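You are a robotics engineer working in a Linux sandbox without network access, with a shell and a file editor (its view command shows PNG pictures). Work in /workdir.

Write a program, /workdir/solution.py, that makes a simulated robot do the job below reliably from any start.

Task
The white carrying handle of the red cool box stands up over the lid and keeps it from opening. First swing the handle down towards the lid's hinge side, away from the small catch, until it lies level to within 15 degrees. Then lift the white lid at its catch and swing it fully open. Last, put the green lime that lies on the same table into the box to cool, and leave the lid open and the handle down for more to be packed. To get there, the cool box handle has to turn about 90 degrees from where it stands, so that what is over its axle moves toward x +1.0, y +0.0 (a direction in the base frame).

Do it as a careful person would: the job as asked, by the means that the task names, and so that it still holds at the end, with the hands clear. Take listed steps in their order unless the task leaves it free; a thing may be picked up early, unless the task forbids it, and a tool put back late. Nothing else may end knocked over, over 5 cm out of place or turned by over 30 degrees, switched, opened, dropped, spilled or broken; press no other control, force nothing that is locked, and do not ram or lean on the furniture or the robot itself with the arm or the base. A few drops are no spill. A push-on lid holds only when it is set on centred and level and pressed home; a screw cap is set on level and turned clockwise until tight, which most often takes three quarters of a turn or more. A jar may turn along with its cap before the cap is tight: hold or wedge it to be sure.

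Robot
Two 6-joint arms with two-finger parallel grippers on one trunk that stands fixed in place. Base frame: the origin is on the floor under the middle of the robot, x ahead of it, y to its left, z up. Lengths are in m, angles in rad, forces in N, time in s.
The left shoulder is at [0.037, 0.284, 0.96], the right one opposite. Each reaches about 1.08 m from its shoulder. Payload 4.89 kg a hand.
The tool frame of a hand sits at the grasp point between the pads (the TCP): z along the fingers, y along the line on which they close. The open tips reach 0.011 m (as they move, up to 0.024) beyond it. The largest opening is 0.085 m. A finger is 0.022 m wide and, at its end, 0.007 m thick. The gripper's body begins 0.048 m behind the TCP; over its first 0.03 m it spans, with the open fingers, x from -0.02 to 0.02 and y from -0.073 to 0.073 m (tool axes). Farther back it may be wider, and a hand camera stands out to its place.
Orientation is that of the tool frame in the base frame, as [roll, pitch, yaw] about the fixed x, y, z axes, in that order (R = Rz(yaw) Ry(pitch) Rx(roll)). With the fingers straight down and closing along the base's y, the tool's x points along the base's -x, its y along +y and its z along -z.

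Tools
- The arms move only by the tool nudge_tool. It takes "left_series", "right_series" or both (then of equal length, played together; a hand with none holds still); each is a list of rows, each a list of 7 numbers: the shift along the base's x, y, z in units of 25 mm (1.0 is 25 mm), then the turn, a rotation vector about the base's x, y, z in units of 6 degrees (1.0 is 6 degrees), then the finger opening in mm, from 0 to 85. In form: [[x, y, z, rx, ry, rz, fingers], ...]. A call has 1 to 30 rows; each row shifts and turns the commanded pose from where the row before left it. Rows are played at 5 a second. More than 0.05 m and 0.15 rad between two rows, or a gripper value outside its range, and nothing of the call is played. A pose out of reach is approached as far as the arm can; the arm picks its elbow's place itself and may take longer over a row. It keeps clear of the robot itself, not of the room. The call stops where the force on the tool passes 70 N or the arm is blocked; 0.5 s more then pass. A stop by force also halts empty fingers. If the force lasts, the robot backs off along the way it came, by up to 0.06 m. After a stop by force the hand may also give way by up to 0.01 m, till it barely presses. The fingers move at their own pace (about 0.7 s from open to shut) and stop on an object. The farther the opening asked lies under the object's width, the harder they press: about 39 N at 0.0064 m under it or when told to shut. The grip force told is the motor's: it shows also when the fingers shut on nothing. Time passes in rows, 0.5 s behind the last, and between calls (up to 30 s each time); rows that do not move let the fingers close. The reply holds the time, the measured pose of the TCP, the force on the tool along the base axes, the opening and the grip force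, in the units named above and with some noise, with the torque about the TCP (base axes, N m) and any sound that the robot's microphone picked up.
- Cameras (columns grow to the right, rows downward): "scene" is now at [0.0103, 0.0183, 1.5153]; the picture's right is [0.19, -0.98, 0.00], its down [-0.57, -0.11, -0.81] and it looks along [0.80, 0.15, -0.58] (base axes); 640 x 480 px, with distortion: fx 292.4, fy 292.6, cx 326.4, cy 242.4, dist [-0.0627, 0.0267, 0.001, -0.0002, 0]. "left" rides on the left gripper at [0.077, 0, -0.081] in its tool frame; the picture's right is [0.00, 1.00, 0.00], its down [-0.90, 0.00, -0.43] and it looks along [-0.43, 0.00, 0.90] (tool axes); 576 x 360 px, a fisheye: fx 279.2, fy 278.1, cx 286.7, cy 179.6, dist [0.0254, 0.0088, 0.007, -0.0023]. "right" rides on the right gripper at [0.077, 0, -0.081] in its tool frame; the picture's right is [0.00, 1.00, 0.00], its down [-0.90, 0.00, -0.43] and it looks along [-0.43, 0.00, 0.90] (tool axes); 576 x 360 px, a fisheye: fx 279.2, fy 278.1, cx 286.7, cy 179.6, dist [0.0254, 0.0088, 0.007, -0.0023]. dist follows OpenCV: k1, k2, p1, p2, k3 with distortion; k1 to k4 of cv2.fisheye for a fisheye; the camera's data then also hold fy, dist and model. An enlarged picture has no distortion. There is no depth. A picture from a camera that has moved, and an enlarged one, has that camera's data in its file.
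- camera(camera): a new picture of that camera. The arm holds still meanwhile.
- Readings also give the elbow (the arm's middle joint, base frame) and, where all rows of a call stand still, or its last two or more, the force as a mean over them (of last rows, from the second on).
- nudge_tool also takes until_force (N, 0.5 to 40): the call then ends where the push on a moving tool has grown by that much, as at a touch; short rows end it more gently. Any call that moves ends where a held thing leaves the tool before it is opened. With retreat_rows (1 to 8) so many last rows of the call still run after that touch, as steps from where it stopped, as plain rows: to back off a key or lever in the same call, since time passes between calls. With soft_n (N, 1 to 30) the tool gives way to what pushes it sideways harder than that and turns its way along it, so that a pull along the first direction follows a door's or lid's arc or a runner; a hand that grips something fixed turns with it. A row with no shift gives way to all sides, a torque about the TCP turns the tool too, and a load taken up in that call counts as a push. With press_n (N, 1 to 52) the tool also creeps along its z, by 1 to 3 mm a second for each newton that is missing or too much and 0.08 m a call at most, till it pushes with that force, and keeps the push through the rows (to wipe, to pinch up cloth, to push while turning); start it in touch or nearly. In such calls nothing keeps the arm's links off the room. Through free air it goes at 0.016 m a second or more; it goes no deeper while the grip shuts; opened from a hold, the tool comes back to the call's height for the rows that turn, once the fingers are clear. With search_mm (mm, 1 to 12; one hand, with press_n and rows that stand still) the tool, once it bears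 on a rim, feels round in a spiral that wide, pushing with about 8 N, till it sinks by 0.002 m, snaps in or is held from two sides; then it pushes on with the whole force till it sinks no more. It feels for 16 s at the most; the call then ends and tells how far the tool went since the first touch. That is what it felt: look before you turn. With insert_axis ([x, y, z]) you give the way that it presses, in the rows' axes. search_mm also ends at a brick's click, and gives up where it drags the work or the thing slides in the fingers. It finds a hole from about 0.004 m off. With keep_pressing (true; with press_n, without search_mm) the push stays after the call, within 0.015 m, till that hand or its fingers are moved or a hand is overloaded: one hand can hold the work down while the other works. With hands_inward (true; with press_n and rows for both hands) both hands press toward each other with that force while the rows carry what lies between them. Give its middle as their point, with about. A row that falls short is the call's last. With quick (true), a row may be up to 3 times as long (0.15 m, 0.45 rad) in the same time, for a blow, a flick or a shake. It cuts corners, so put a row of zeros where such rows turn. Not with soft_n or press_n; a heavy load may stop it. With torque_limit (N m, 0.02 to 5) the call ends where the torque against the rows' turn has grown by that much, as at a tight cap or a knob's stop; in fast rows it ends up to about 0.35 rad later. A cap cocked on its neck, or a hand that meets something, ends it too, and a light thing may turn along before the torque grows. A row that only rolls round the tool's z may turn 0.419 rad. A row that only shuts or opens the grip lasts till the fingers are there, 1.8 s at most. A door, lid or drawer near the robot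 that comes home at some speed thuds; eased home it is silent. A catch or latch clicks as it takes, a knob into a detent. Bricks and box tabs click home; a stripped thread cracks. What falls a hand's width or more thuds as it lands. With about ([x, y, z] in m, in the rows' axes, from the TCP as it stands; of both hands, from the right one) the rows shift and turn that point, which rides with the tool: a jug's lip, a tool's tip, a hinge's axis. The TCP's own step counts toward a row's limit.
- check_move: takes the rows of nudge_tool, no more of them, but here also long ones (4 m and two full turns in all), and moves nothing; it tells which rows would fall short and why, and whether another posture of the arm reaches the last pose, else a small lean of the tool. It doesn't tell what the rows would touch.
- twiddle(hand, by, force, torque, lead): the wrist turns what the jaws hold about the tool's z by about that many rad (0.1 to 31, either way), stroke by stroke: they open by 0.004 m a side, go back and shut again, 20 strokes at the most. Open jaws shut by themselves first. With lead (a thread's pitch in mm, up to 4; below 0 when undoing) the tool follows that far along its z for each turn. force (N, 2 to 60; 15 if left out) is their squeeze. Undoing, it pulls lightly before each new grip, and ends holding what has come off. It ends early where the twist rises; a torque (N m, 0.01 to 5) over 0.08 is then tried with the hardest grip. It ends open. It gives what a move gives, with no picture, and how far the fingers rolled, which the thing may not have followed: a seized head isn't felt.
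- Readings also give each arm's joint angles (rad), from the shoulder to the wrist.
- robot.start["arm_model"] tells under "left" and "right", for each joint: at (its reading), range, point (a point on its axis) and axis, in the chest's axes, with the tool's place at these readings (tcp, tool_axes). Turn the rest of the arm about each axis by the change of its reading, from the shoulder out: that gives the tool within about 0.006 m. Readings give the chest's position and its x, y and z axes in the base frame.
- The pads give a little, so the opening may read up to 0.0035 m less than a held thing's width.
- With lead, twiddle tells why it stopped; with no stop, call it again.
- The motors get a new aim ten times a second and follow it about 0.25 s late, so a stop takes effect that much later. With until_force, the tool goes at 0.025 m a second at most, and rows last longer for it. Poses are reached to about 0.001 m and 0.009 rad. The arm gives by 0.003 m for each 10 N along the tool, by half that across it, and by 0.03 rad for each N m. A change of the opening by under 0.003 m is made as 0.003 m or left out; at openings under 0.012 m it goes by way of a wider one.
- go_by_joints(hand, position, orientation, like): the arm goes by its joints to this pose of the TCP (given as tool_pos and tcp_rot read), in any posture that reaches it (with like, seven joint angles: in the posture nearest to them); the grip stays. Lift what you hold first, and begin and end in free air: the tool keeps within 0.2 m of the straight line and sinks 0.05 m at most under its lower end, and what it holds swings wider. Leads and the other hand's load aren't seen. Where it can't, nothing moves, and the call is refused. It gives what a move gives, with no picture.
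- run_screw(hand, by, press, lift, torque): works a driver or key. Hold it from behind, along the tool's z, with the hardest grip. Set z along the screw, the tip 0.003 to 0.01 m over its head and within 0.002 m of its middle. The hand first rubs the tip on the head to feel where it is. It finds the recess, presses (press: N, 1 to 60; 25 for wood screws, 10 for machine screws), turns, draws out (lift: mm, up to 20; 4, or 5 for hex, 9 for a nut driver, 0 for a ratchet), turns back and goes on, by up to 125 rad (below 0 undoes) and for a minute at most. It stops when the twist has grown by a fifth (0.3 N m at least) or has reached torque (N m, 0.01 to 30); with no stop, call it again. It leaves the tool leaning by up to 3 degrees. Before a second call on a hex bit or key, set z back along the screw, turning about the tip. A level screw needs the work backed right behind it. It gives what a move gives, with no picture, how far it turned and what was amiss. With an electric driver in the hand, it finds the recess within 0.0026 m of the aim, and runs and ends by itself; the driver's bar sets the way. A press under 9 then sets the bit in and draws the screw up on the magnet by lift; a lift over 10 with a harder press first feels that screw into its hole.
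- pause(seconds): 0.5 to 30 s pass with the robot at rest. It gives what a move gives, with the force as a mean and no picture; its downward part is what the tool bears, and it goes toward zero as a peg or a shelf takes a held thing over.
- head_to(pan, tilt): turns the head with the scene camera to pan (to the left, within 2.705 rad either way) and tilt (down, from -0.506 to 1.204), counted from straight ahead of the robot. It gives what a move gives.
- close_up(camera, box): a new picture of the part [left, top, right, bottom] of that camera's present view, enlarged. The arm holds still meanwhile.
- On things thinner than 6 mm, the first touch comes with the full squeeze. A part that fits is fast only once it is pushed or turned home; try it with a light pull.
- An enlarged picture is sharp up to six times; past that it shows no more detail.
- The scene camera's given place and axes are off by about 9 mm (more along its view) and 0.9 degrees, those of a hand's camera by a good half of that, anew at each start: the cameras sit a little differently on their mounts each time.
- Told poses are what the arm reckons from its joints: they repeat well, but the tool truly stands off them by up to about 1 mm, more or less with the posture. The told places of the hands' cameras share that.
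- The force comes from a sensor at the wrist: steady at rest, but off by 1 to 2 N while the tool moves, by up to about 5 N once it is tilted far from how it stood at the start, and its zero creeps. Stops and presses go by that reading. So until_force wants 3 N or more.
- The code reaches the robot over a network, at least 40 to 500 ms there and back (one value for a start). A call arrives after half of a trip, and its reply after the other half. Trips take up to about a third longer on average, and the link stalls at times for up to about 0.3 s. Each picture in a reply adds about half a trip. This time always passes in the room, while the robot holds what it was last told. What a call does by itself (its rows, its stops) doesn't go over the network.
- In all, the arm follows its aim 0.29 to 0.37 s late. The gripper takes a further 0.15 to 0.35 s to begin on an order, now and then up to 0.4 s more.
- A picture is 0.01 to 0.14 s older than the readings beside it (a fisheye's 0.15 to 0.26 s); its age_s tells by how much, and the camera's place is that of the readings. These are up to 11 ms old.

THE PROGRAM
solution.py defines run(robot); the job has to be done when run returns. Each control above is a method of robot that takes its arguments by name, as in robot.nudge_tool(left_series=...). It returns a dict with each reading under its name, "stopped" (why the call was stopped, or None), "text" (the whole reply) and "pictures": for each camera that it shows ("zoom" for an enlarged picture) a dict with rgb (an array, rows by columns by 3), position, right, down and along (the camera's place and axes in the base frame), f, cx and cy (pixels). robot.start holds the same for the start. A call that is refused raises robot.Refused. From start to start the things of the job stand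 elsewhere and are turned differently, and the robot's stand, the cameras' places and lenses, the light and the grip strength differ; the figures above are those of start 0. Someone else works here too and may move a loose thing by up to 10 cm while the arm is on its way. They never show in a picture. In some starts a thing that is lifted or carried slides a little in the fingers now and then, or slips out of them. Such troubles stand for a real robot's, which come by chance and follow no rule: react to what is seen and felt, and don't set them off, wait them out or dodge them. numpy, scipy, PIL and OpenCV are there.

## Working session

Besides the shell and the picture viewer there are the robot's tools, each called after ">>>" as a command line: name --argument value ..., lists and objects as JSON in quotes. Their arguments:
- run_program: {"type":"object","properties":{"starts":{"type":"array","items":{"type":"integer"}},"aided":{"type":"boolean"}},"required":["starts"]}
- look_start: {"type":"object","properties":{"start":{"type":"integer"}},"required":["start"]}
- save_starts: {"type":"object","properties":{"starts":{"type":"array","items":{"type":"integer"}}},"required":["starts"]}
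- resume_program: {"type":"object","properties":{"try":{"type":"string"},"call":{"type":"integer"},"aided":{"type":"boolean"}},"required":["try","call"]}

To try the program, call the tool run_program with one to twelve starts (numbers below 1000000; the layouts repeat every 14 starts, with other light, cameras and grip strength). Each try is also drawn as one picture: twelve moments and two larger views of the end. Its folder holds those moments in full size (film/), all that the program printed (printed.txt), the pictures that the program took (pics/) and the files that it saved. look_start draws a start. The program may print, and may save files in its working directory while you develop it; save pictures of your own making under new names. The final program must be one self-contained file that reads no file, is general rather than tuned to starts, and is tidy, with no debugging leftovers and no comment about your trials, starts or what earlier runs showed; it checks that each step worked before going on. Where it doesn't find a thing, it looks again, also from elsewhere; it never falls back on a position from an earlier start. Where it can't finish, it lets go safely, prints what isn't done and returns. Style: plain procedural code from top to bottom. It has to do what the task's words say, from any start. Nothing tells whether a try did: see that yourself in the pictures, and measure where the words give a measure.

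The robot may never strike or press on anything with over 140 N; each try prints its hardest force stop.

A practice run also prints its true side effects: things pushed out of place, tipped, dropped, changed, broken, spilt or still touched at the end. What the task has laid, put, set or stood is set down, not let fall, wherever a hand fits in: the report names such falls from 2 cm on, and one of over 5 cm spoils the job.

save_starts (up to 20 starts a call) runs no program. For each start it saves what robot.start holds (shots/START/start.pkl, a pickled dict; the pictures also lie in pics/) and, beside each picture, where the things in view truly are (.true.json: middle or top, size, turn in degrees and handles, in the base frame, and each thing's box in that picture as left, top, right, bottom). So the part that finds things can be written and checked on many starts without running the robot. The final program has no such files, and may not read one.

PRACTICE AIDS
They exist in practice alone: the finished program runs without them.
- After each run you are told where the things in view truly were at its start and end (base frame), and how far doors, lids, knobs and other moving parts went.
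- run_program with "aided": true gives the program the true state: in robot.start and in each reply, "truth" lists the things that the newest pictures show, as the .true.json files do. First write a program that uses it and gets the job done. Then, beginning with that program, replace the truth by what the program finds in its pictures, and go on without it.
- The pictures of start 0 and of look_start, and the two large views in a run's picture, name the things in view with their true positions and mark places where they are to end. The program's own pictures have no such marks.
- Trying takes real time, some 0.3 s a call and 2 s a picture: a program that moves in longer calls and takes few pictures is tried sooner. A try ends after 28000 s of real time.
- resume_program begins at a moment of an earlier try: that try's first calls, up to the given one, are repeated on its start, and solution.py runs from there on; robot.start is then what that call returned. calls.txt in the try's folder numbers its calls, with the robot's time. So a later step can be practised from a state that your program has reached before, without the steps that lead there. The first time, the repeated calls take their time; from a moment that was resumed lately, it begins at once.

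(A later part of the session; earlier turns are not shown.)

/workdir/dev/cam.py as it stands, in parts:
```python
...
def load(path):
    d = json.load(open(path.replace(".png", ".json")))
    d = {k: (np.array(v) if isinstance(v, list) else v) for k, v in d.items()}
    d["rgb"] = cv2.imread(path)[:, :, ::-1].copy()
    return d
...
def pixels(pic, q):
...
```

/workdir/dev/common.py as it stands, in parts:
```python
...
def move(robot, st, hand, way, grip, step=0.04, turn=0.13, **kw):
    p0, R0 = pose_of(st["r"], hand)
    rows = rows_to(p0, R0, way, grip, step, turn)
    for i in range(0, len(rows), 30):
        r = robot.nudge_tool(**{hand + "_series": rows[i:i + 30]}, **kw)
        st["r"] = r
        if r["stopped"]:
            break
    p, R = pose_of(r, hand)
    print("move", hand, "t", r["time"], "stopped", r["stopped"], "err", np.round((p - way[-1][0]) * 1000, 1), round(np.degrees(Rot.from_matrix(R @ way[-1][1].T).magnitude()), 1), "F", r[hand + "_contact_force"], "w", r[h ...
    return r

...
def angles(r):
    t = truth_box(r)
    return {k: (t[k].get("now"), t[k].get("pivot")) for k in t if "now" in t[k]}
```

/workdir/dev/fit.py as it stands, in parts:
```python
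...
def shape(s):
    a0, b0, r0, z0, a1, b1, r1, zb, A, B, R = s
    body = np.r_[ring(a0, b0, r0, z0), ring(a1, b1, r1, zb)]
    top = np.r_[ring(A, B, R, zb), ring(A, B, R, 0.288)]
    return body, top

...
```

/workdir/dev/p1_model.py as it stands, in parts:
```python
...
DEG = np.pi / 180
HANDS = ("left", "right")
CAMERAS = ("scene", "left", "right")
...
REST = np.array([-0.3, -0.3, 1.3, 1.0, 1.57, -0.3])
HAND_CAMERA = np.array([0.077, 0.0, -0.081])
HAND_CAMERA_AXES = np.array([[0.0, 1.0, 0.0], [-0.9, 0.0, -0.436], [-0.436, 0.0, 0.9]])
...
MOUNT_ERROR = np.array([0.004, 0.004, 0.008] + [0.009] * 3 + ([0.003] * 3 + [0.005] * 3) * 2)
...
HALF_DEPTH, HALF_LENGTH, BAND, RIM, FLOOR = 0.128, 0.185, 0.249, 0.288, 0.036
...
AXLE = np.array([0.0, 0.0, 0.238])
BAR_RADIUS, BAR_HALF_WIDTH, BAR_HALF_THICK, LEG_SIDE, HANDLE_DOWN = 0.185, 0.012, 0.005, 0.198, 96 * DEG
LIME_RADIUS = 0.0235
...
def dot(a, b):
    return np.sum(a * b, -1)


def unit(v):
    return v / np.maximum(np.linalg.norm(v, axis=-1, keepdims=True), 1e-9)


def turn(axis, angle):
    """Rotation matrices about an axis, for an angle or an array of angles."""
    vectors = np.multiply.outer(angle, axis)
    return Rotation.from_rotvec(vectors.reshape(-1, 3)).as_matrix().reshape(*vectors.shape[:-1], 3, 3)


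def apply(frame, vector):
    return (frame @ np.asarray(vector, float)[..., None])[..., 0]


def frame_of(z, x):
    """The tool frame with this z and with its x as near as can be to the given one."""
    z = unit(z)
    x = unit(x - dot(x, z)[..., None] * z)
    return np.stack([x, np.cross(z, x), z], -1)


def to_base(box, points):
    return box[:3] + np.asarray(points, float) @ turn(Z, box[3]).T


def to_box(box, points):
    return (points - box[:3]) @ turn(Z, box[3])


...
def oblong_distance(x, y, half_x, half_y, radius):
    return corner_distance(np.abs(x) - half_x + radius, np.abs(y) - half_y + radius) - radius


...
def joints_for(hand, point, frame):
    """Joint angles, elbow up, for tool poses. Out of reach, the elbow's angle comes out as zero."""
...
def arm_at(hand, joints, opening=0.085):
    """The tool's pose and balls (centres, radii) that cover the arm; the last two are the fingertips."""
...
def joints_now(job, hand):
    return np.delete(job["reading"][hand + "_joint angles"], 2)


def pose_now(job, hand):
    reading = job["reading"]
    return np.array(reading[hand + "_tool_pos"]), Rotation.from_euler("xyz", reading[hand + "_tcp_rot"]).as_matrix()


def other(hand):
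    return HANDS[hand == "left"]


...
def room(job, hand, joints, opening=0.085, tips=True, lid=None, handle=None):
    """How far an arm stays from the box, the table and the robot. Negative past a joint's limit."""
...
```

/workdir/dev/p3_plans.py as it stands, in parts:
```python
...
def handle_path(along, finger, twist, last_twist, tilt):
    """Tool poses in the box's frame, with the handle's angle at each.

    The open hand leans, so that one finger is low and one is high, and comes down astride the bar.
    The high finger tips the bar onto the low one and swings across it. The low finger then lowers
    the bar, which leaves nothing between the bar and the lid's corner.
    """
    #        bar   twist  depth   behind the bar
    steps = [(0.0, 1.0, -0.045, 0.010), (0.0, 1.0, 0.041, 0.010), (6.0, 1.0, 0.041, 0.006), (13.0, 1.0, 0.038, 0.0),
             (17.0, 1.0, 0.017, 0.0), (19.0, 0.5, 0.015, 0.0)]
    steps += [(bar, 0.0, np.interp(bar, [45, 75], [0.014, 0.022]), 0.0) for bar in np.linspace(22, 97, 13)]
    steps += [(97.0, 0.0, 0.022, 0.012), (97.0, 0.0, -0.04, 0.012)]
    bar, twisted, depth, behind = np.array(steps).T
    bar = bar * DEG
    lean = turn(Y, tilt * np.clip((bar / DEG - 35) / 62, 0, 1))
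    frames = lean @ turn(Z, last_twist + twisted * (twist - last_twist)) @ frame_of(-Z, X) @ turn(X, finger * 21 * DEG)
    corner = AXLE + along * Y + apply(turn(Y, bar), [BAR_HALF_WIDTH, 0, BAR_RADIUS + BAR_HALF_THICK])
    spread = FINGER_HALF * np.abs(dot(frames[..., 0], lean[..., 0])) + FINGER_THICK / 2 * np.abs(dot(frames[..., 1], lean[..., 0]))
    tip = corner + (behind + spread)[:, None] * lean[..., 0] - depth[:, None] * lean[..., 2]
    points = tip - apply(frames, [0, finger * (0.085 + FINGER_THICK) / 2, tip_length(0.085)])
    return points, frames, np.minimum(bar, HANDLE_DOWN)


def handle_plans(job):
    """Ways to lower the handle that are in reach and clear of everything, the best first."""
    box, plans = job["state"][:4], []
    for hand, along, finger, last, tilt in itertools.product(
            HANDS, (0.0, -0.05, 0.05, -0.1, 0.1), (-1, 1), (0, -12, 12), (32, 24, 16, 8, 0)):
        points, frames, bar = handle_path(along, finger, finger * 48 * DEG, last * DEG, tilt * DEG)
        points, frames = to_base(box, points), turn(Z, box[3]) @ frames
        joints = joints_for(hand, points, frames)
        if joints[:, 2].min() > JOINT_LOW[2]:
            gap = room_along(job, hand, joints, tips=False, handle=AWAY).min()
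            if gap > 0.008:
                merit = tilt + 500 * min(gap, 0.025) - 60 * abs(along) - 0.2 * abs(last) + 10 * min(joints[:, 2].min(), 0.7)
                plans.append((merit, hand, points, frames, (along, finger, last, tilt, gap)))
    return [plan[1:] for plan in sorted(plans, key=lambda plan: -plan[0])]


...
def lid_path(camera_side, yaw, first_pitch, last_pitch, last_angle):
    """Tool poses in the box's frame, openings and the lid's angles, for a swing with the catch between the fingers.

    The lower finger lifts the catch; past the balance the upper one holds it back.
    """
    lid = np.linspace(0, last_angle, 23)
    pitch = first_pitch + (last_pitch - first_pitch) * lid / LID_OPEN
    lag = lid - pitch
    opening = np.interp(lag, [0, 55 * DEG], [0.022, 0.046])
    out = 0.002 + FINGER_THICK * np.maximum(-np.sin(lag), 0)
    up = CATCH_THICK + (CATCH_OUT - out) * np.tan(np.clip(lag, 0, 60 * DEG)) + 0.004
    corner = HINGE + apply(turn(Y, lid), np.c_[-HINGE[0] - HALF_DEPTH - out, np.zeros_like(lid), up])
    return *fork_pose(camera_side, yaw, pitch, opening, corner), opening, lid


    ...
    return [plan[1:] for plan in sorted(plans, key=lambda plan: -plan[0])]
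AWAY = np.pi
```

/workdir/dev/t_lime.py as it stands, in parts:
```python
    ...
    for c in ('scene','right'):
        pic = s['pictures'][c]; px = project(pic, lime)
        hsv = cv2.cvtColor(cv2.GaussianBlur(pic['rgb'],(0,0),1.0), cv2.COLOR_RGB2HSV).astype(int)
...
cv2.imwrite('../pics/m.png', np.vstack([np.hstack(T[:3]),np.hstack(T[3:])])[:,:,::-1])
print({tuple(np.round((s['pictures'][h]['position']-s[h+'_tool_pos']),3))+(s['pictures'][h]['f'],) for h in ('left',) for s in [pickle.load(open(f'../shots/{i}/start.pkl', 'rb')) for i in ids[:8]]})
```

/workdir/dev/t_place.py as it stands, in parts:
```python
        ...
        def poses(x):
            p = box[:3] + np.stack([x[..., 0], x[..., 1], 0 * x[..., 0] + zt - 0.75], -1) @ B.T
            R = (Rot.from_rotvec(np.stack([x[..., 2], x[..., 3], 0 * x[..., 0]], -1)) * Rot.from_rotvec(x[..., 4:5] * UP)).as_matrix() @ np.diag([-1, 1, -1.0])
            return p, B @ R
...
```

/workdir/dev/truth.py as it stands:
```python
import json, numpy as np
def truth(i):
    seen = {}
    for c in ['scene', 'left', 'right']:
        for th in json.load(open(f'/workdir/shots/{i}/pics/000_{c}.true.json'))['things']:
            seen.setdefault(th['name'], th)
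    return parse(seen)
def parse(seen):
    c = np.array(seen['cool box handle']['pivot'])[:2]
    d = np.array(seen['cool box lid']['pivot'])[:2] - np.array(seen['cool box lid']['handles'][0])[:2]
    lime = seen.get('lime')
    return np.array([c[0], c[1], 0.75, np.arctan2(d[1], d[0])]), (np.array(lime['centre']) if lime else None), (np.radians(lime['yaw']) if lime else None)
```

View /workdir/pics/m.png

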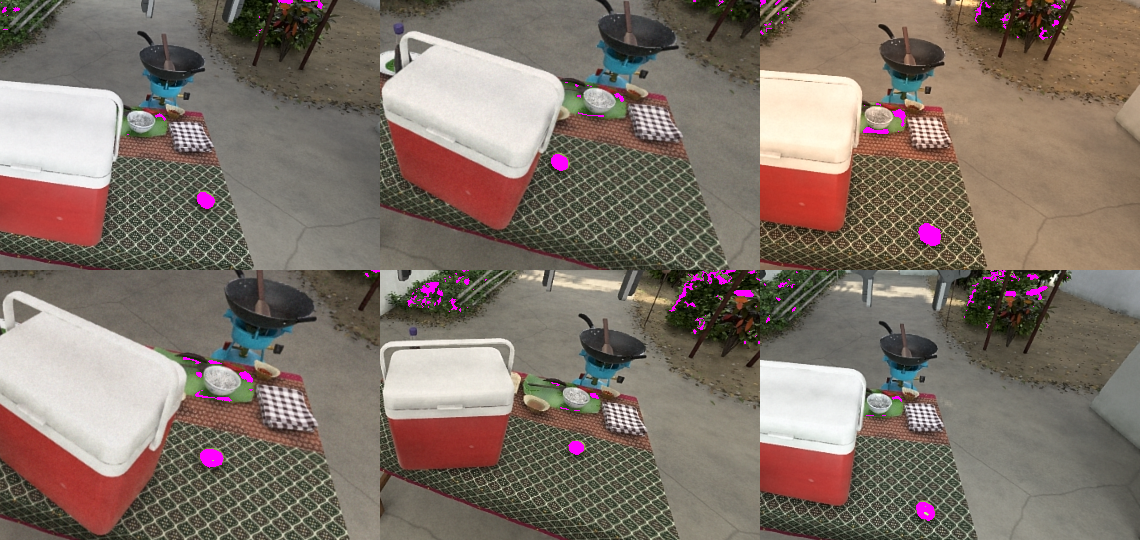

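```bash
cd /workdir/dev && cat > p2_io.py <<'EOF'


# ---------------------------------------------------------------- moving

def rows_for(start, points, frames, openings, pace):
    """Rows of nudge_tool that lead through the poses, at most `pace` metres to a row."""
    (point, frame), rows = start, []
    for next_point, next_frame, opening in zip(points, frames, np.broadcast_to(openings, len(points))):
        shift = next_point - point
        spin = Rotation.from_matrix(next_frame @ frame.T).as_rotvec()
        count = int(np.ceil(max(np.linalg.norm(shift) / pace, np.linalg.norm(spin) / (3.3 * pace), 0.1)))
        rows += [np.r_[shift / count / 0.025, spin / count / (6 * DEG), 1000 * opening].tolist()] * count
        point, frame = next_point, next_frame
    return rows


def follow(job, hand, points, frames, openings, pace=0.04, **options):
    """Take the tool through the poses. True if it got to the last one without a stop."""
    rows = rows_for(pose_now(job, hand), points, frames, openings, pace)
    for first in range(0, len(rows), 30):
        job["reading"] = job["robot"].nudge_tool(**{hand + "_series": rows[first:first + 30]}, **options)
        if job["reading"]["stopped"]:
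            return False
    return np.linalg.norm(pose_now(job, hand)[0] - points[-1]) < 0.012


def shift(job, hand, by, opening, pace=0.02, **options):
    point, frame = pose_now(job, hand)
    return follow(job, hand, [point + by], [frame], opening, pace, **options)


def set_fingers(job, hand, opening):
    job["reading"] = job["robot"].nudge_tool(**{hand + "_series": [[0, 0, 0, 0, 0, 0, 1000 * opening]]})


def settle(job):
    job["reading"] = job["robot"].pause(seconds=0.5)


def route(job, hand, start, goal):
    """A curve of joint angles through free air that dips no lower than its ends, or None."""
    ends = np.array([start, goal])
    wanted = min(0.04, room(job, hand, ends).min() - 0.004)
    lowest = min(arm_at(hand, ends)[2][:, 17:, 2].min() - 0.01, job["state"][2] + 0.36)
    t = np.linspace(0, 1, 25)[:, None]
    noise = np.random.default_rng(0).normal(size=(120, 1, 6)) * [1, 1, 1, 1, 1, 0.3]
    for spread in (0.0, 0.3, 0.6, 1.0):
        paths = (1 - t) * start + t * goal + 2 * t * (1 - t) * spread * noise[:120 if spread else 1]
        points, _, centres, _ = arm_at(hand, paths)
        clear = (room(job, hand, paths).min(-1) > wanted) & (centres[..., 17:, 2].min((-1, -2)) > lowest)
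        if clear.any():
            length = np.linalg.norm(np.diff(points, axis=1), axis=-1).sum(-1) + 0.1 * np.abs(np.diff(paths, axis=1)).sum((1, 2))
            return paths[clear][np.argmin(length[clear])]
    return None


def in_reach(job, hand, points, frames):
    """Whether the robot itself finds the way through these poses open."""
    keep = np.unique(np.linspace(0, len(points) - 1, 30).round().astype(int))
    rows = rows_for(pose_now(job, hand), points[keep], frames[keep], 0.085, 10.0)
    return "fall short" not in job["robot"].check_move(**{hand + "_series": rows})["text"]


def travel(job, hand, goal, opening=0.085, pace=0.04):
    """Move an arm through free air to these joint angles. True if it got there."""
    start = joints_now(job, hand)
    if np.abs(goal - start).max() < 0.01:
        return True
    legs = [route(job, hand, start, goal)]
    if legs[0] is None:
        legs = [route(job, hand, start, REST), route(job, hand, REST, goal)]
    if any(leg is None for leg in legs):
        return False
    joints = np.concatenate([leg[1:] for leg in legs])
    points, frames = arm_at(hand, joints)[:2]
    way = np.cumsum(np.maximum(np.linalg.norm(np.diff(points, axis=0), axis=1), np.abs(np.diff(joints, axis=0)).max(1) / 4))
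    keep = np.r_[np.diff(way // (0.8 * pace), prepend=0) > 0, True]
    return in_reach(job, hand, points[keep], frames[keep]) and follow(job, hand, points[keep], frames[keep], opening, pace)


def rest(job, hands=HANDS):
    return all([travel(job, hand, REST) for hand in hands])


# ---------------------------------------------------------------- cameras

def take(job, camera, around=None):
    """A new picture; with points given, an enlarged one of what lies round them."""
    if around is None:
        return dict(job["robot"].camera(camera=camera)["pictures"][camera], camera=camera)
    whole = take(job, camera)
    spots = project(job["state"], whole, around)
    size = np.array(whole["rgb"].shape[1::-1])
    low = np.clip(spots.min(0) - 12, 0, size - 40).astype(int)
    high = np.clip(spots.max(0) + 12, low + 39, size - 1).astype(int)
    return dict(job["robot"].close_up(camera=camera, box=[*low.tolist(), *high.tolist()])["pictures"]["zoom"], camera=camera)


def viewpoint(state, picture):
    """The camera's place and axes (as rows), put right by what is known of its mount."""
    axes = np.array([picture["right"], picture["down"], picture["along"]], float)
    mount = (state[4:] * MOUNT_ERROR).reshape(3, 6)[CAMERAS.index(picture["camera"])]
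    return picture["position"] + mount[:3] @ axes, Rotation.from_rotvec(mount[3:]).as_matrix().T @ axes


def lens(picture):
    matrix = np.array([[picture["f"], 0, picture["cx"]], [0, picture.get("fy", picture["f"]), picture["cy"]], [0, 0, 1.0]])
    return cv2.fisheye if picture.get("model") == "fisheye" else cv2, matrix, np.array(picture.get("dist", np.zeros(5)), float)


def project(state, picture, points):
    eye, axes = viewpoint(state, picture)
    model, matrix, distortion = lens(picture)
    local = (np.reshape(points, (-1, 1, 3)) - eye) @ axes.T
    local[..., 2] = np.maximum(local[..., 2], 0.01)
    return model.projectPoints(local, np.zeros(3), np.zeros(3), matrix, distortion)[0].reshape(-1, 2)


def sight_lines(picture, spots):
    """Unit directions, in the camera's own axes, of pixels."""
    model, matrix, distortion = lens(picture)
    flat = model.undistortPoints(np.array(spots, float).reshape(-1, 1, 2), matrix, distortion).reshape(-1, 2)
    return unit(np.c_[flat, np.ones(len(flat))])


def behind_arms(job, eye, directions):
    """Which directions from a camera pass through an arm or close by one."""
    balls = [arm_at(hand, joints_now(job, hand), job["reading"][hand + "_gripper_width"])[2:] for hand in HANDS]
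    centres, radii = np.concatenate([b[0] for b in balls]) - eye, np.concatenate([b[1] for b in balls]) + 0.012
    away = np.linalg.norm(centres, axis=1)
    centres, radii, away = centres[away > radii + 0.01], radii[away > radii + 0.01], away[away > radii + 0.01]
    return np.any(directions @ centres.T > np.sqrt(away**2 - radii**2), axis=1)


def values_at(job, picture, image, points):
    """An image's values at points of the box's frame; NaN where they are out of view or behind an arm."""
    points = to_base(job["state"], points).reshape(-1, 3)
    spots = project(job["state"], picture, points).astype(np.float32)
    values = cv2.remap(image.astype(np.float32), spots[None, :, 0], spots[None, :, 1], cv2.INTER_LINEAR, borderValue=np.nan)[0]
    eye = viewpoint(job["state"], picture)[0]
    return np.where(behind_arms(job, eye, unit(points - eye)), np.nan, values)


def look_at(job, target, eyes, hands=HANDS, unlike=None):
    """Bring a hand's camera to one of the eyes, facing the target, and return that hand.

    Earlier eyes are preferred. With `unlike`, the picture's right has to point away from that direction.
    """
    options = []
    for hand in hands:
        along = unit(target - eyes)[:, None]
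        right = apply(frame_of(along, Z + 0.1 * X + 0.03 * Y), turn(Z, np.arange(0, 360, 20) * DEG)[..., 0])
        axes = np.stack([right, np.cross(along, right), np.broadcast_to(along, right.shape)], -1)
        frames = axes @ HAND_CAMERA_AXES
        joints = joints_for(hand, eyes[:, None] - apply(frames, HAND_CAMERA), frames)
        cost = np.abs(joints - joints_now(job, hand)) @ [1, 1, 1, 0.5, 0.5, 0.2] + 0.15 * np.arange(len(eyes))[:, None]
        good = room(job, hand, joints) > 0.04
        if unlike is not None:
            good &= right @ unlike < -0.6
        options += [(value, hand, goal) for value, goal in zip(cost[good], joints[good])]
    for _, hand, goal in sorted(options, key=lambda option: option[0])[:40:4]:
        if rest(job, [other(hand)]) and travel(job, hand, goal):
            settle(job)
            return hand
    return None


def eyes_round(job, target, heading, distance, rises):
    """Base-frame camera places round a point of the box's frame, the ones nearest the heading first."""
    return to_base(job["state"], [target + distance * turn(Z, heading + aside * DEG) @ turn(Y, -rise * DEG) @ X
                                  for aside in (0, -18, 18, -36, 36) for rise in rises])


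# ---------------------------------------------------------------- seeing the box

def channels(picture, blur=0.7):
    return np.moveaxis(cv2.GaussianBlur(picture["rgb"].astype(np.float32), (0, 0), blur), -1, 0)


def red_mask(picture):
    r, g, b = channels(picture)
    return ((r - np.maximum(g, b) - 0.7 * np.abs(g - b)) / (r + 25) > 0.33).astype(np.uint8)


def red_outline(job, picture):
    """Sight lines along the outline of the box's red body, where no arm is in the way."""
    square = np.ones((5, 5), np.uint8)
    count, labels, stats, _ = cv2.connectedComponentsWithStats(cv2.morphologyEx(red_mask(picture), cv2.MORPH_OPEN, square))
    areas = stats[1:, cv2.CC_STAT_AREA]
    body = np.isin(labels, 1 + np.flatnonzero(areas > max(0.15 * areas.max(initial=0), 300))).astype(np.uint8)
    r, g, b = channels(picture)
    colour, core = r - (g + b) / 2, cv2.erode(body, square).astype(np.float32)
    level = cv2.GaussianBlur(colour * core, (0, 0), 4) / (cv2.GaussianBlur(core, (0, 0), 4) + 1e-6)
    excess = np.where(cv2.dilate(body, square) > 0, colour - np.maximum(level, 30) / 2, -30).astype(np.float32)
    fine = (cv2.resize(excess, None, fx=3, fy=3) > 0).astype(np.uint8)
    loops = [loop[:, 0] for loop in cv2.findContours(fine, cv2.RETR_EXTERNAL, cv2.CHAIN_APPROX_NONE)[0] if len(loop) > 150]
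    if not loops:
        return np.zeros((0, 3))
    spots = (np.concatenate(loops) - 1) / 3
    spots = spots[::1 + len(spots) // 160]
    lines = sight_lines(picture, spots)
    eye, axes = viewpoint(job["state"], picture)
    inside = np.all((spots > 4) & (spots < np.array(body.shape[::-1]) - 5), axis=1) & (lines[:, 2] > 0.5)
    return lines[inside & ~behind_arms(job, eye, lines @ axes)]


def ring(half_x, half_y, radius, z):
    t = np.linspace(0, np.pi / 2, 6)
    x, y = half_x - radius + radius * np.cos(t), half_y - radius + radius * np.sin(t)
    return np.concatenate([np.c_[a * x, b * y, np.full(6, z)] for a in (-1, 1) for b in (-1, 1)])


RED_BODY = np.r_[ring(0.1204, 0.1772, 0.0315, -0.002), ring(0.127, 0.184, 0.036, BAND)]
WHITE_BAND = np.r_[ring(HALF_DEPTH, HALF_LENGTH, 0.033, BAND), ring(HALF_DEPTH, HALF_LENGTH, 0.033, RIM)]


def outside_hull(spots, corners):
    hull = corners[cv2.convexHull(corners.astype(np.float32), returnPoints=False)[:, 0]]
    normals = unit(np.roll(hull, -1, 0) - hull)[:, ::-1] * [1, -1]
    return np.max(spots @ normals.T - dot(hull, normals), axis=1)


def misfit(state, picture, lines):
    """By how many pixels the sight lines miss the outline that the box would show."""
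    eye, axes = viewpoint(state, picture)
    facing = frame_of(state[:3] + 0.2 * Z - eye, Z + 0.1 * X + 0.03 * Y)
    seen, body, band = lines @ axes @ facing, (to_base(state, RED_BODY) - eye) @ facing, (to_base(state, WHITE_BAND) - eye) @ facing
    flat = [points[:, :2] / np.maximum(points[:, 2:], 0.02) for points in (seen, body, band)]
    return 290 * np.maximum(seen[:, 2], 0.3) * np.maximum(outside_hull(flat[0], flat[1]), -outside_hull(flat[0], flat[2]))


def robust(misses, scale):
    return scale * np.sign(misses) * np.sqrt(np.log1p((misses / scale) ** 2))


def fit_box(job, pictures, slack=0.0):
    """Update the box's pose and the cameras' mounts. The box may have moved by about `slack` metres.

    Returns the share of the outline that fits, or None, with nothing changed, if too little is in view.
    """
    views = [(picture, red_outline(job, picture)) for picture in pictures]
    views = [view for view in views if len(view[1]) > 25]
    if not views:
        return None
    prior = job["state"]
    root = np.linalg.cholesky(job["spread"] + np.diag(np.r_[slack, slack, 0, 4 * slack, np.zeros(18)] ** 2))

    def misses(step):
        return np.concatenate([misfit(prior + root @ step, *view) for view in views])

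    step = np.zeros(22)
    for scale in (8.0, 1.0):
        fit = least_squares(lambda step: np.r_[step, robust(misses(step), scale) / (1.0 + scale)], step, max_nfev=25)
        step = fit.x
    job["state"], job["spread"] = prior + root @ step, root @ np.linalg.inv(fit.jac.T @ fit.jac) @ root.T
    return np.mean(np.abs(misses(step)) < 2)


def guess_box(job, picture):
    """Place the box by one picture alone, trying every yaw. True if the outline fits."""
    lines = red_outline(job, picture)[::2]
    if len(lines) < 25:
        return False
    eye, axes = viewpoint(job["state"], picture)
    middle = unit(lines.mean(0))
    away = 0.16 / np.sqrt(np.mean(1 - (lines @ middle) ** 2))
    centre = eye + away * middle @ axes

    def misses(box):
        return misfit(np.r_[box, job["state"][4:]], picture, lines)

    fits = []
    for yaw in np.arange(0, 180, 20) * DEG:
        box = np.r_[centre - 0.15 * Z, yaw]
        for scale in (20.0, 2.0):
            fit = least_squares(lambda box: robust(misses(box), scale), box, x_scale=[0.01, 0.01, 0.01, 0.05], max_nfev=15)
            box = fit.x
        fits.append((fit.cost, box))
    box = min(fits, key=lambda fit: fit[0])[1]
    if np.mean(np.abs(misses(box)) < 2) < 0.65:
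        return False
    job["state"][:4] = box
    job["spread"][:4], job["spread"][:, :4] = 0, 0
    job["spread"][:4, :4] = np.diag([0.05, 0.05, 0.05, 0.2]) ** 2
    return True


def catch_shows(job, camera):
    """Whether the catch hides the middle of the dark seam under the lid on the box's -x side."""
    y, z = np.meshgrid(np.arange(-0.09, 0.091, 0.002), RIM + np.arange(-0.012, 0.0121, 0.0004))
    strip = np.stack([np.full_like(y, -HALF_DEPTH), y, z], -1)
    picture = take(job, camera, around=to_base(job["state"], strip))
    grey = values_at(job, picture, picture["rgb"].mean(-1), strip).reshape(y.shape)
    grey = cv2.blur(grey, (3, 1))
    darkness = np.max(np.minimum(grey[:-12], grey[12:]) - grey[6:-6], axis=0)
    middle, sides = darkness[np.abs(y[0]) < 0.024], darkness[np.abs(y[0]) > 0.046]
    if np.isnan(middle).mean() > 0.5 or np.isnan(sides).mean() > 0.7:
        return False
    job["debug"] = (np.nanmedian(sides), np.nanmedian(middle))
    return np.nanmedian(sides) > 8 and np.nanmedian(middle) < 0.5 * np.nanmedian(sides)


def handle_lies_level(job, picture):
    """Whether the handle's white leg lies level across the red wall on the hinge's side, and there alone."""
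    side = np.sign(to_box(job["state"], picture["position"])[1])
    leg = np.linspace([0, side * LEG_SIDE, 0.05], [0, side * LEG_SIDE, 0.095], 12)
    back, front = (values_at(job, picture, red_mask(picture), AXLE + leg @ turn(Y, angle).T) for angle in (HANDLE_DOWN, -HANDLE_DOWN))
    job["debug"] = (back, front)
    return np.mean(back < 0.5) > 0.7 and np.mean(front > 0.5) > 0.5


def rim_shows(job, picture):
    """Whether the red rim, which the lid covers when it is down, is in view."""
    corners = ring(0.117, 0.174, 0.028, RIM)
    rim = np.concatenate([(1 - t) * corners + t * corners * flip for flip in ([1, -1, 1], [-1, 1, 1]) for t in (0.1, 0.3)])
    rim = rim[np.abs(oblong_distance(rim[:, 0], rim[:, 1], 0.117, 0.174, 0.028)) < 0.003]
    red = values_at(job, picture, cv2.dilate(red_mask(picture), np.ones((5, 5), np.uint8)), rim)
    job["debug"] = (np.sum(red > 0.5), np.sum(red <= 0.5), len(red))
    return np.sum(red > 0.5) > max(8, np.sum(red <= 0.5))


# ---------------------------------------------------------------- seeing the lime

def see_lime(job, picture, height, near=None):
    """The middle and the long axis' heading of a lime-sized, round, yellow-green thing at this height, or None."""
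    hue, saturation, value = np.moveaxis(cv2.cvtColor(cv2.GaussianBlur(picture["rgb"], (0, 0), 1.0), cv2.COLOR_RGB2HSV), -1, 0)
    eye, axes = viewpoint(job["state"], picture)
    found = []
    for least in (90, 115, 140):
        mask = ((hue > 24) & (hue < 50) & (saturation > least) & (value > 45)).astype(np.uint8)
        mask = cv2.morphologyEx(mask, cv2.MORPH_OPEN, np.ones((5, 5), np.uint8))
        for loop in cv2.findContours(mask, cv2.RETR_EXTERNAL, cv2.CHAIN_APPROX_NONE)[0]:
            if cv2.contourArea(loop) < 50:
                continue
            lines = sight_lines(picture, loop) @ axes
            facing = frame_of(lines.mean(0), X + 0.1 * Y)
            local = lines @ facing
            flat = (local[:, :2] / local[:, 2:]).astype(np.float32)
            hull = cv2.convexHull(flat)
            (x, y), widths, angle = cv2.fitEllipse(hull * 1000) if len(hull) > 4 else ((0, 0), (1, 1), 0)
            line = unit(facing @ [x / 1000, y / 1000, 1])
            if line[2] > -0.2:
                continue
            away = (height - eye[2]) / line[2]
            middle, size = eye + away * line, np.sort(widths) / 1000 * away
            filled = cv2.contourArea(flat) * away**2 / max(np.pi / 4 * size[0] * size[1], 1e-9)
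            odd = abs(size[0] - 0.047) / 0.012 + max(size[1] - 0.06, 0.047 - size[1], 0) / 0.012 + abs(filled - 1) / 0.2
            if odd < 1.3 and np.hypot(*middle[:2]) < 1.25 and (near is None or np.linalg.norm(middle - near) < 0.15):
                long = facing @ [-np.sin(angle * DEG), np.cos(angle * DEG), 0]
                long = long - line * long[2] / line[2]
                inner = cv2.drawContours(np.zeros_like(mask), [loop], -1, 1, -1) > 0
                found.append((odd - np.median(saturation[inner]) / 40 + least / 100, middle, np.arctan2(long[1], long[0]), size, odd))
    job["debug"] = [(np.round(f[0], 2), f[1].round(3), f[3].round(3), round(f[4], 2)) for f in found]
    return min(found, key=lambda thing: thing[0])[1:3] if found else None
EOF
python3 - <<'EOF'
import re
s = open('/workdir/dev/p3_plans.py').read()
a = s.index("    #        bar   twist"); b = s.index("    bar, twisted, depth")
s = s[:a] + '''    # Each step: the handle's angle, the share of the twist, the low tip's depth past the bar and its gap behind it.
    steps = [(0, 1, -0.045, 0.010), (0, 1, 0.044, 0.010), (8, 1, 0.043, 0.005), (19, 1, 0.035, 0),
             (22, 1, 0.014, 0), (23, 0.5, 0.014, 0)]
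    steps += [(bar, 0, np.interp(bar, [45, 75], [0.014, 0.022]), 0) for bar in np.linspace(25, 97, 13)]
    steps += [(97, 0, 0.022, 0.012), (97, 0, -0.04, 0.012)]
''' + s[b:]
s = s.replace("bar, twisted, depth, behind = np.array(steps).T", "bar, twisted, depth, behind = np.array(steps, float).T")
s = s.replace("AWAY = np.pi\n", "").replace("handle=AWAY", "handle=np.pi").replace("[0.022, 0.046]", "[0.020, 0.046]")
open('/workdir/dev/p3_plans.py', 'w').write(s)
EOF
cat > t_vis.py <<'EOF'
for f in ('p1_model.py', 'p2_io.py'): exec(open(f).read())
from truth import truth
import time, pickle, os
np.set_printoptions(precision=3, suppress=True, linewidth=200)
for i in sorted(int(x) for x in os.listdir('../shots')):
    s = pickle.load(open(f'../shots/{i}/start.pkl', 'rb')); box, lime, ly = truth(i)
    job = {"state": np.zeros(22), "spread": np.eye(22), "lid": 0, "handle": 0, "reading": s}
    pics = [dict(s["pictures"][c], camera=c) for c in CAMERAS]
    t = time.time(); ok = guess_box(job, pics[0]); t1 = time.time() - t
    g = job["state"][:4] - box
    t = time.time(); q = fit_box(job, pics); t2 = time.time() - t
    e = job["state"][:4] - box; e[3] = (e[3] + np.pi / 2) % np.pi - np.pi / 2
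    L = [see_lime(job, p, job["state"][2] + LIME_RADIUS) for p in (pics[2], pics[0])]
    print(i, ok, g[:3], '%.1f %.1f q %.2f' % (t1, t2, q), e, np.sqrt(np.diag(job["spread"]))[:3], [None if l is None else np.r_[(l[0] - lime)[:2], (l[1] - ly + np.pi / 2) % np.pi - np.pi / 2] for l in L], len(job["debug"]))
EOF
python3 t_vis.py | sed 's/array//g'
```

```text
0 False [-0.576 -0.192 -0.75 ] 0.3 0.3 q 0.99 [-0.003 -0.006 -0.002 -0.001] [0.003 0.003 0.004] [([-0.005, -0.009, -0.21 ]), ([-0.01 , -0.005,  0.279])] 2
1 False [-0.556 -0.207 -0.75 ] 0.2 0.6 q 0.15 [ 0.028 -0.008  0.034  1.305] [0.004 0.004 0.009] [([-0.013,  0.023,  0.175]), ([-0.045,  0.031,  0.308])] 3
2 False [-0.665 -0.171 -0.75 ] 0.2 0.5 q 0.40 [ 0.074  0.01  -0.226  0.   ] [0.007 0.004 0.015] [None, None] 0
3 True [-0.012 -0.01   0.001] 0.2 0.2 q 0.96 [ 0.001 -0.001 -0.001  0.001] [0.003 0.003 0.004] [([-0.   ,  0.   , -0.082]), ([-0.005,  0.001, -0.148])] 3
4 True [-0.     0.005 -0.012] 0.2 0.2 q 0.94 [-0.002  0.001 -0.01   0.003] [0.003 0.003 0.004] [([ 0.003, -0.   ,  0.057]), ([-0.004,  0.001,  0.433])] 2
5 False [-0.619 -0.232 -0.75 ] 0.2 0.5 q 1.00 [-0.003 -0.002  0.003 -0.001] [0.003 0.003 0.003] [([-0.005, -0.002, -0.079]), ([-0.006, -0.   , -0.098])] 2
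6 False [-0.623 -0.193 -0.75 ] 0.2 0.3 q 0.99 [ 0.002 -0.007 -0.001  0.004] [0.003 0.003 0.003] [([-0.003, -0.007, -0.202]), ([-0.005, -0.005, -0.239])] 3
7 False [-0.55  -0.008 -0.75 ] 0.2 0.4 q 0.36 [ 0.027  0.001 -0.161  0.002] [0.005 0.004 0.013] [([ 0.045, -0.03 , -0.094]), ([ 0.204, -0.065,  0.067])] 1
8 False [-0.641 -0.234 -0.75 ] 0.2 0.5 q 0.38 [ 0.064  0.027 -0.23  -0.003] [0.007 0.005 0.015] [None, None] 0
9 False [-0.586 -0.215 -0.75 ] 0.2 0.5 q 0.46 [ 0.016  0.022 -0.152  0.002] [0.005 0.004 0.012] [None, None] 0
10 False [-0.578 -0.268 -0.75 ] 0.2 0.3 q 0.99 [-0.002 -0.009 -0.002 -0.005] [0.003 0.003 0.004] [([-0.007, -0.003, -0.238]), ([-0.013, -0.008, -0.095])] 3
11 True [-0.006  0.001  0.011] 0.2 0.2 q 0.96 [-0.004  0.001  0.006  0.   ] [0.003 0.003 0.004] [([-0.007,  0.001, -0.034]), ([-0.012,  0.001, -0.099])] 2
12 False [-0.598 -0.291 -0.75 ] 0.2 0.2 q 0.99 [ 0.    -0.003  0.004  0.007] [0.003 0.003 0.003] [([ 0.001, -0.003, -0.128]), ([-0.008, -0.002, -0.107])] 3
13 False [-0.488 -0.036 -0.75 ] 0.2 0.2 q 0.93 [ 0.002 -0.004 -0.003  0.   ] [0.004 0.004 0.006] [([-0.004,  0.007, -0.199]), ([-0.004, -0.002, -0.193])] 3
14 False [-0.576 -0.192 -0.75 ] 0.3 0.7 q 0.57 [ 0.011  0.006 -0.083 -0.019] [0.005 0.003 0.01 ] [([ 0.021, -0.023,  0.285]), ([ 0.213, -0.057,  0.408])] 1
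15 False [-0.556 -0.207 -0.75 ] 0.3 0.5 q 0.34 [ 0.054  0.019 -0.239 -0.006] [0.005 0.004 0.013] [None, None] 0
16 False [-0.665 -0.171 -0.75 ] 0.2 0.5 q 0.39 [ 0.083  0.005 -0.256  0.008] [0.007 0.004 0.015] [None, None] 0
17 False [-0.531 -0.143 -0.75 ] 0.2 0.5 q 0.55 [ 0.031  0.032 -0.204 -0.016] [0.005 0.004 0.014] [None, None] 0
18 True [ 0.025  0.025 -0.009] 0.2 0.2 q 0.93 [ 0.006  0.     0.001 -0.011] [0.003 0.003 0.004] [([ 0.005, -0.004, -0.169]), ([-0.009,  0.002,  0.423])] 2
19 False [-0.619 -0.232 -0.75 ] 0.2 0.5 q 0.98 [-0.     0.002 -0.003 -0.008] [0.003 0.003 0.003] [([-0.003, -0.001, -0.11 ]), ([-0.008,  0.005, -0.286])] 1
20 False [-0.623 -0.193 -0.75 ] 0.2 0.4 q 0.36 [ 0.08   0.033 -0.266  0.005] [0.006 0.004 0.014] [None, None] 0
21 False [-0.55  -0.008 -0.75 ] 0.2 0.5 q 0.36 [ 0.023 -0.006 -0.145  0.009] [0.005 0.004 0.012] [None, ([ 0.205, -0.084,  0.05 ])] 1
22 False [-0.641 -0.234 -0.75 ] 0.2 0.6 q 0.36 [ 0.074  0.029 -0.264 -0.003] [0.006 0.005 0.014] [None, None] 0
23 False [-0.586 -0.215 -0.75 ] 0.2 0.4 q 1.00 [ 0.002 -0.002  0.004  0.001] [0.003 0.003 0.003] [([ 0.   , -0.002, -0.124]), ([-0.002, -0.004, -0.289])] 2
24 False [-0.578 -0.268 -0.75 ] 0.2 0.5 q 0.29 [ 0.062  0.038 -0.266 -0.006] [0.005 0.006 0.01 ] [None, None] 0
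25 True [-0.003 -0.004 -0.012] 0.2 0.2 q 0.96 [-0.    -0.004 -0.006  0.006] [0.003 0.003 0.005] [([-0.   , -0.006, -0.056]), ([-0.007, -0.002, -0.132])] 1
26 False [-0.598 -0.291 -0.75 ] 0.2 0.3 q 0.99 [-0.002 -0.006  0.002 -0.003] [0.003 0.003 0.003] [([-0.009, -0.006, -0.18 ]), ([-0.01 , -0.007, -0.061])] 2
27 True [-0.063 -0.022  0.154] 0.2 0.4 q 0.58 [ 0.049 -0.005  0.006  1.56 ] [0.004 0.005 0.007] [([-0.013,  0.006, -0.225]), ([-0.012,  0.032, -0.188])] 2
32 True [-0.012  0.011  0.015] 0.2 0.3 q 0.91 [-0.012  0.002  0.011  0.003] [0.003 0.003 0.005] [([-0.019,  0.007,  0.011]), ([-0.022,  0.005,  0.433])] 2
33 False [-0.619 -0.232 -0.75 ] 0.2 0.5 q 0.98 [-0.003 -0.004 -0.006  0.004] [0.003 0.003 0.004] [([-0.004, -0.005, -0.073]), ([-0.006, -0.003, -0.272])] 2
39 True [ 0.008 -0.001 -0.009] 0.2 0.2 q 0.96 [ 0.005 -0.001 -0.006 -0.002] [0.003 0.003 0.004] [([ 0.002, -0.002, -0.175]), ([-0.005,  0.001, -0.383])] 3
41 False [-0.488 -0.036 -0.75 ] 0.2 0.4 q 0.66 [ 0.02   0.015 -0.126 -0.026] [0.004 0.003 0.013] [None, None] 0
46 True [-0.002 -0.008 -0.004] 0.2 0.3 q 0.93 [-0.003  0.003  0.002  0.003] [0.003 0.003 0.004] [([-0.009,  0.005, -0.161]), ([-0.012,  0.009,  1.035])] 5
60 True [ 0.004 -0.004 -0.   ] 0.2 0.2 q 0.90 [ 0.003 -0.004 -0.004 -0.006] [0.003 0.003 0.005] [([-0.002, -0.006, -0.833]), ([-0.014, -0.002,  1.206])] 2
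```

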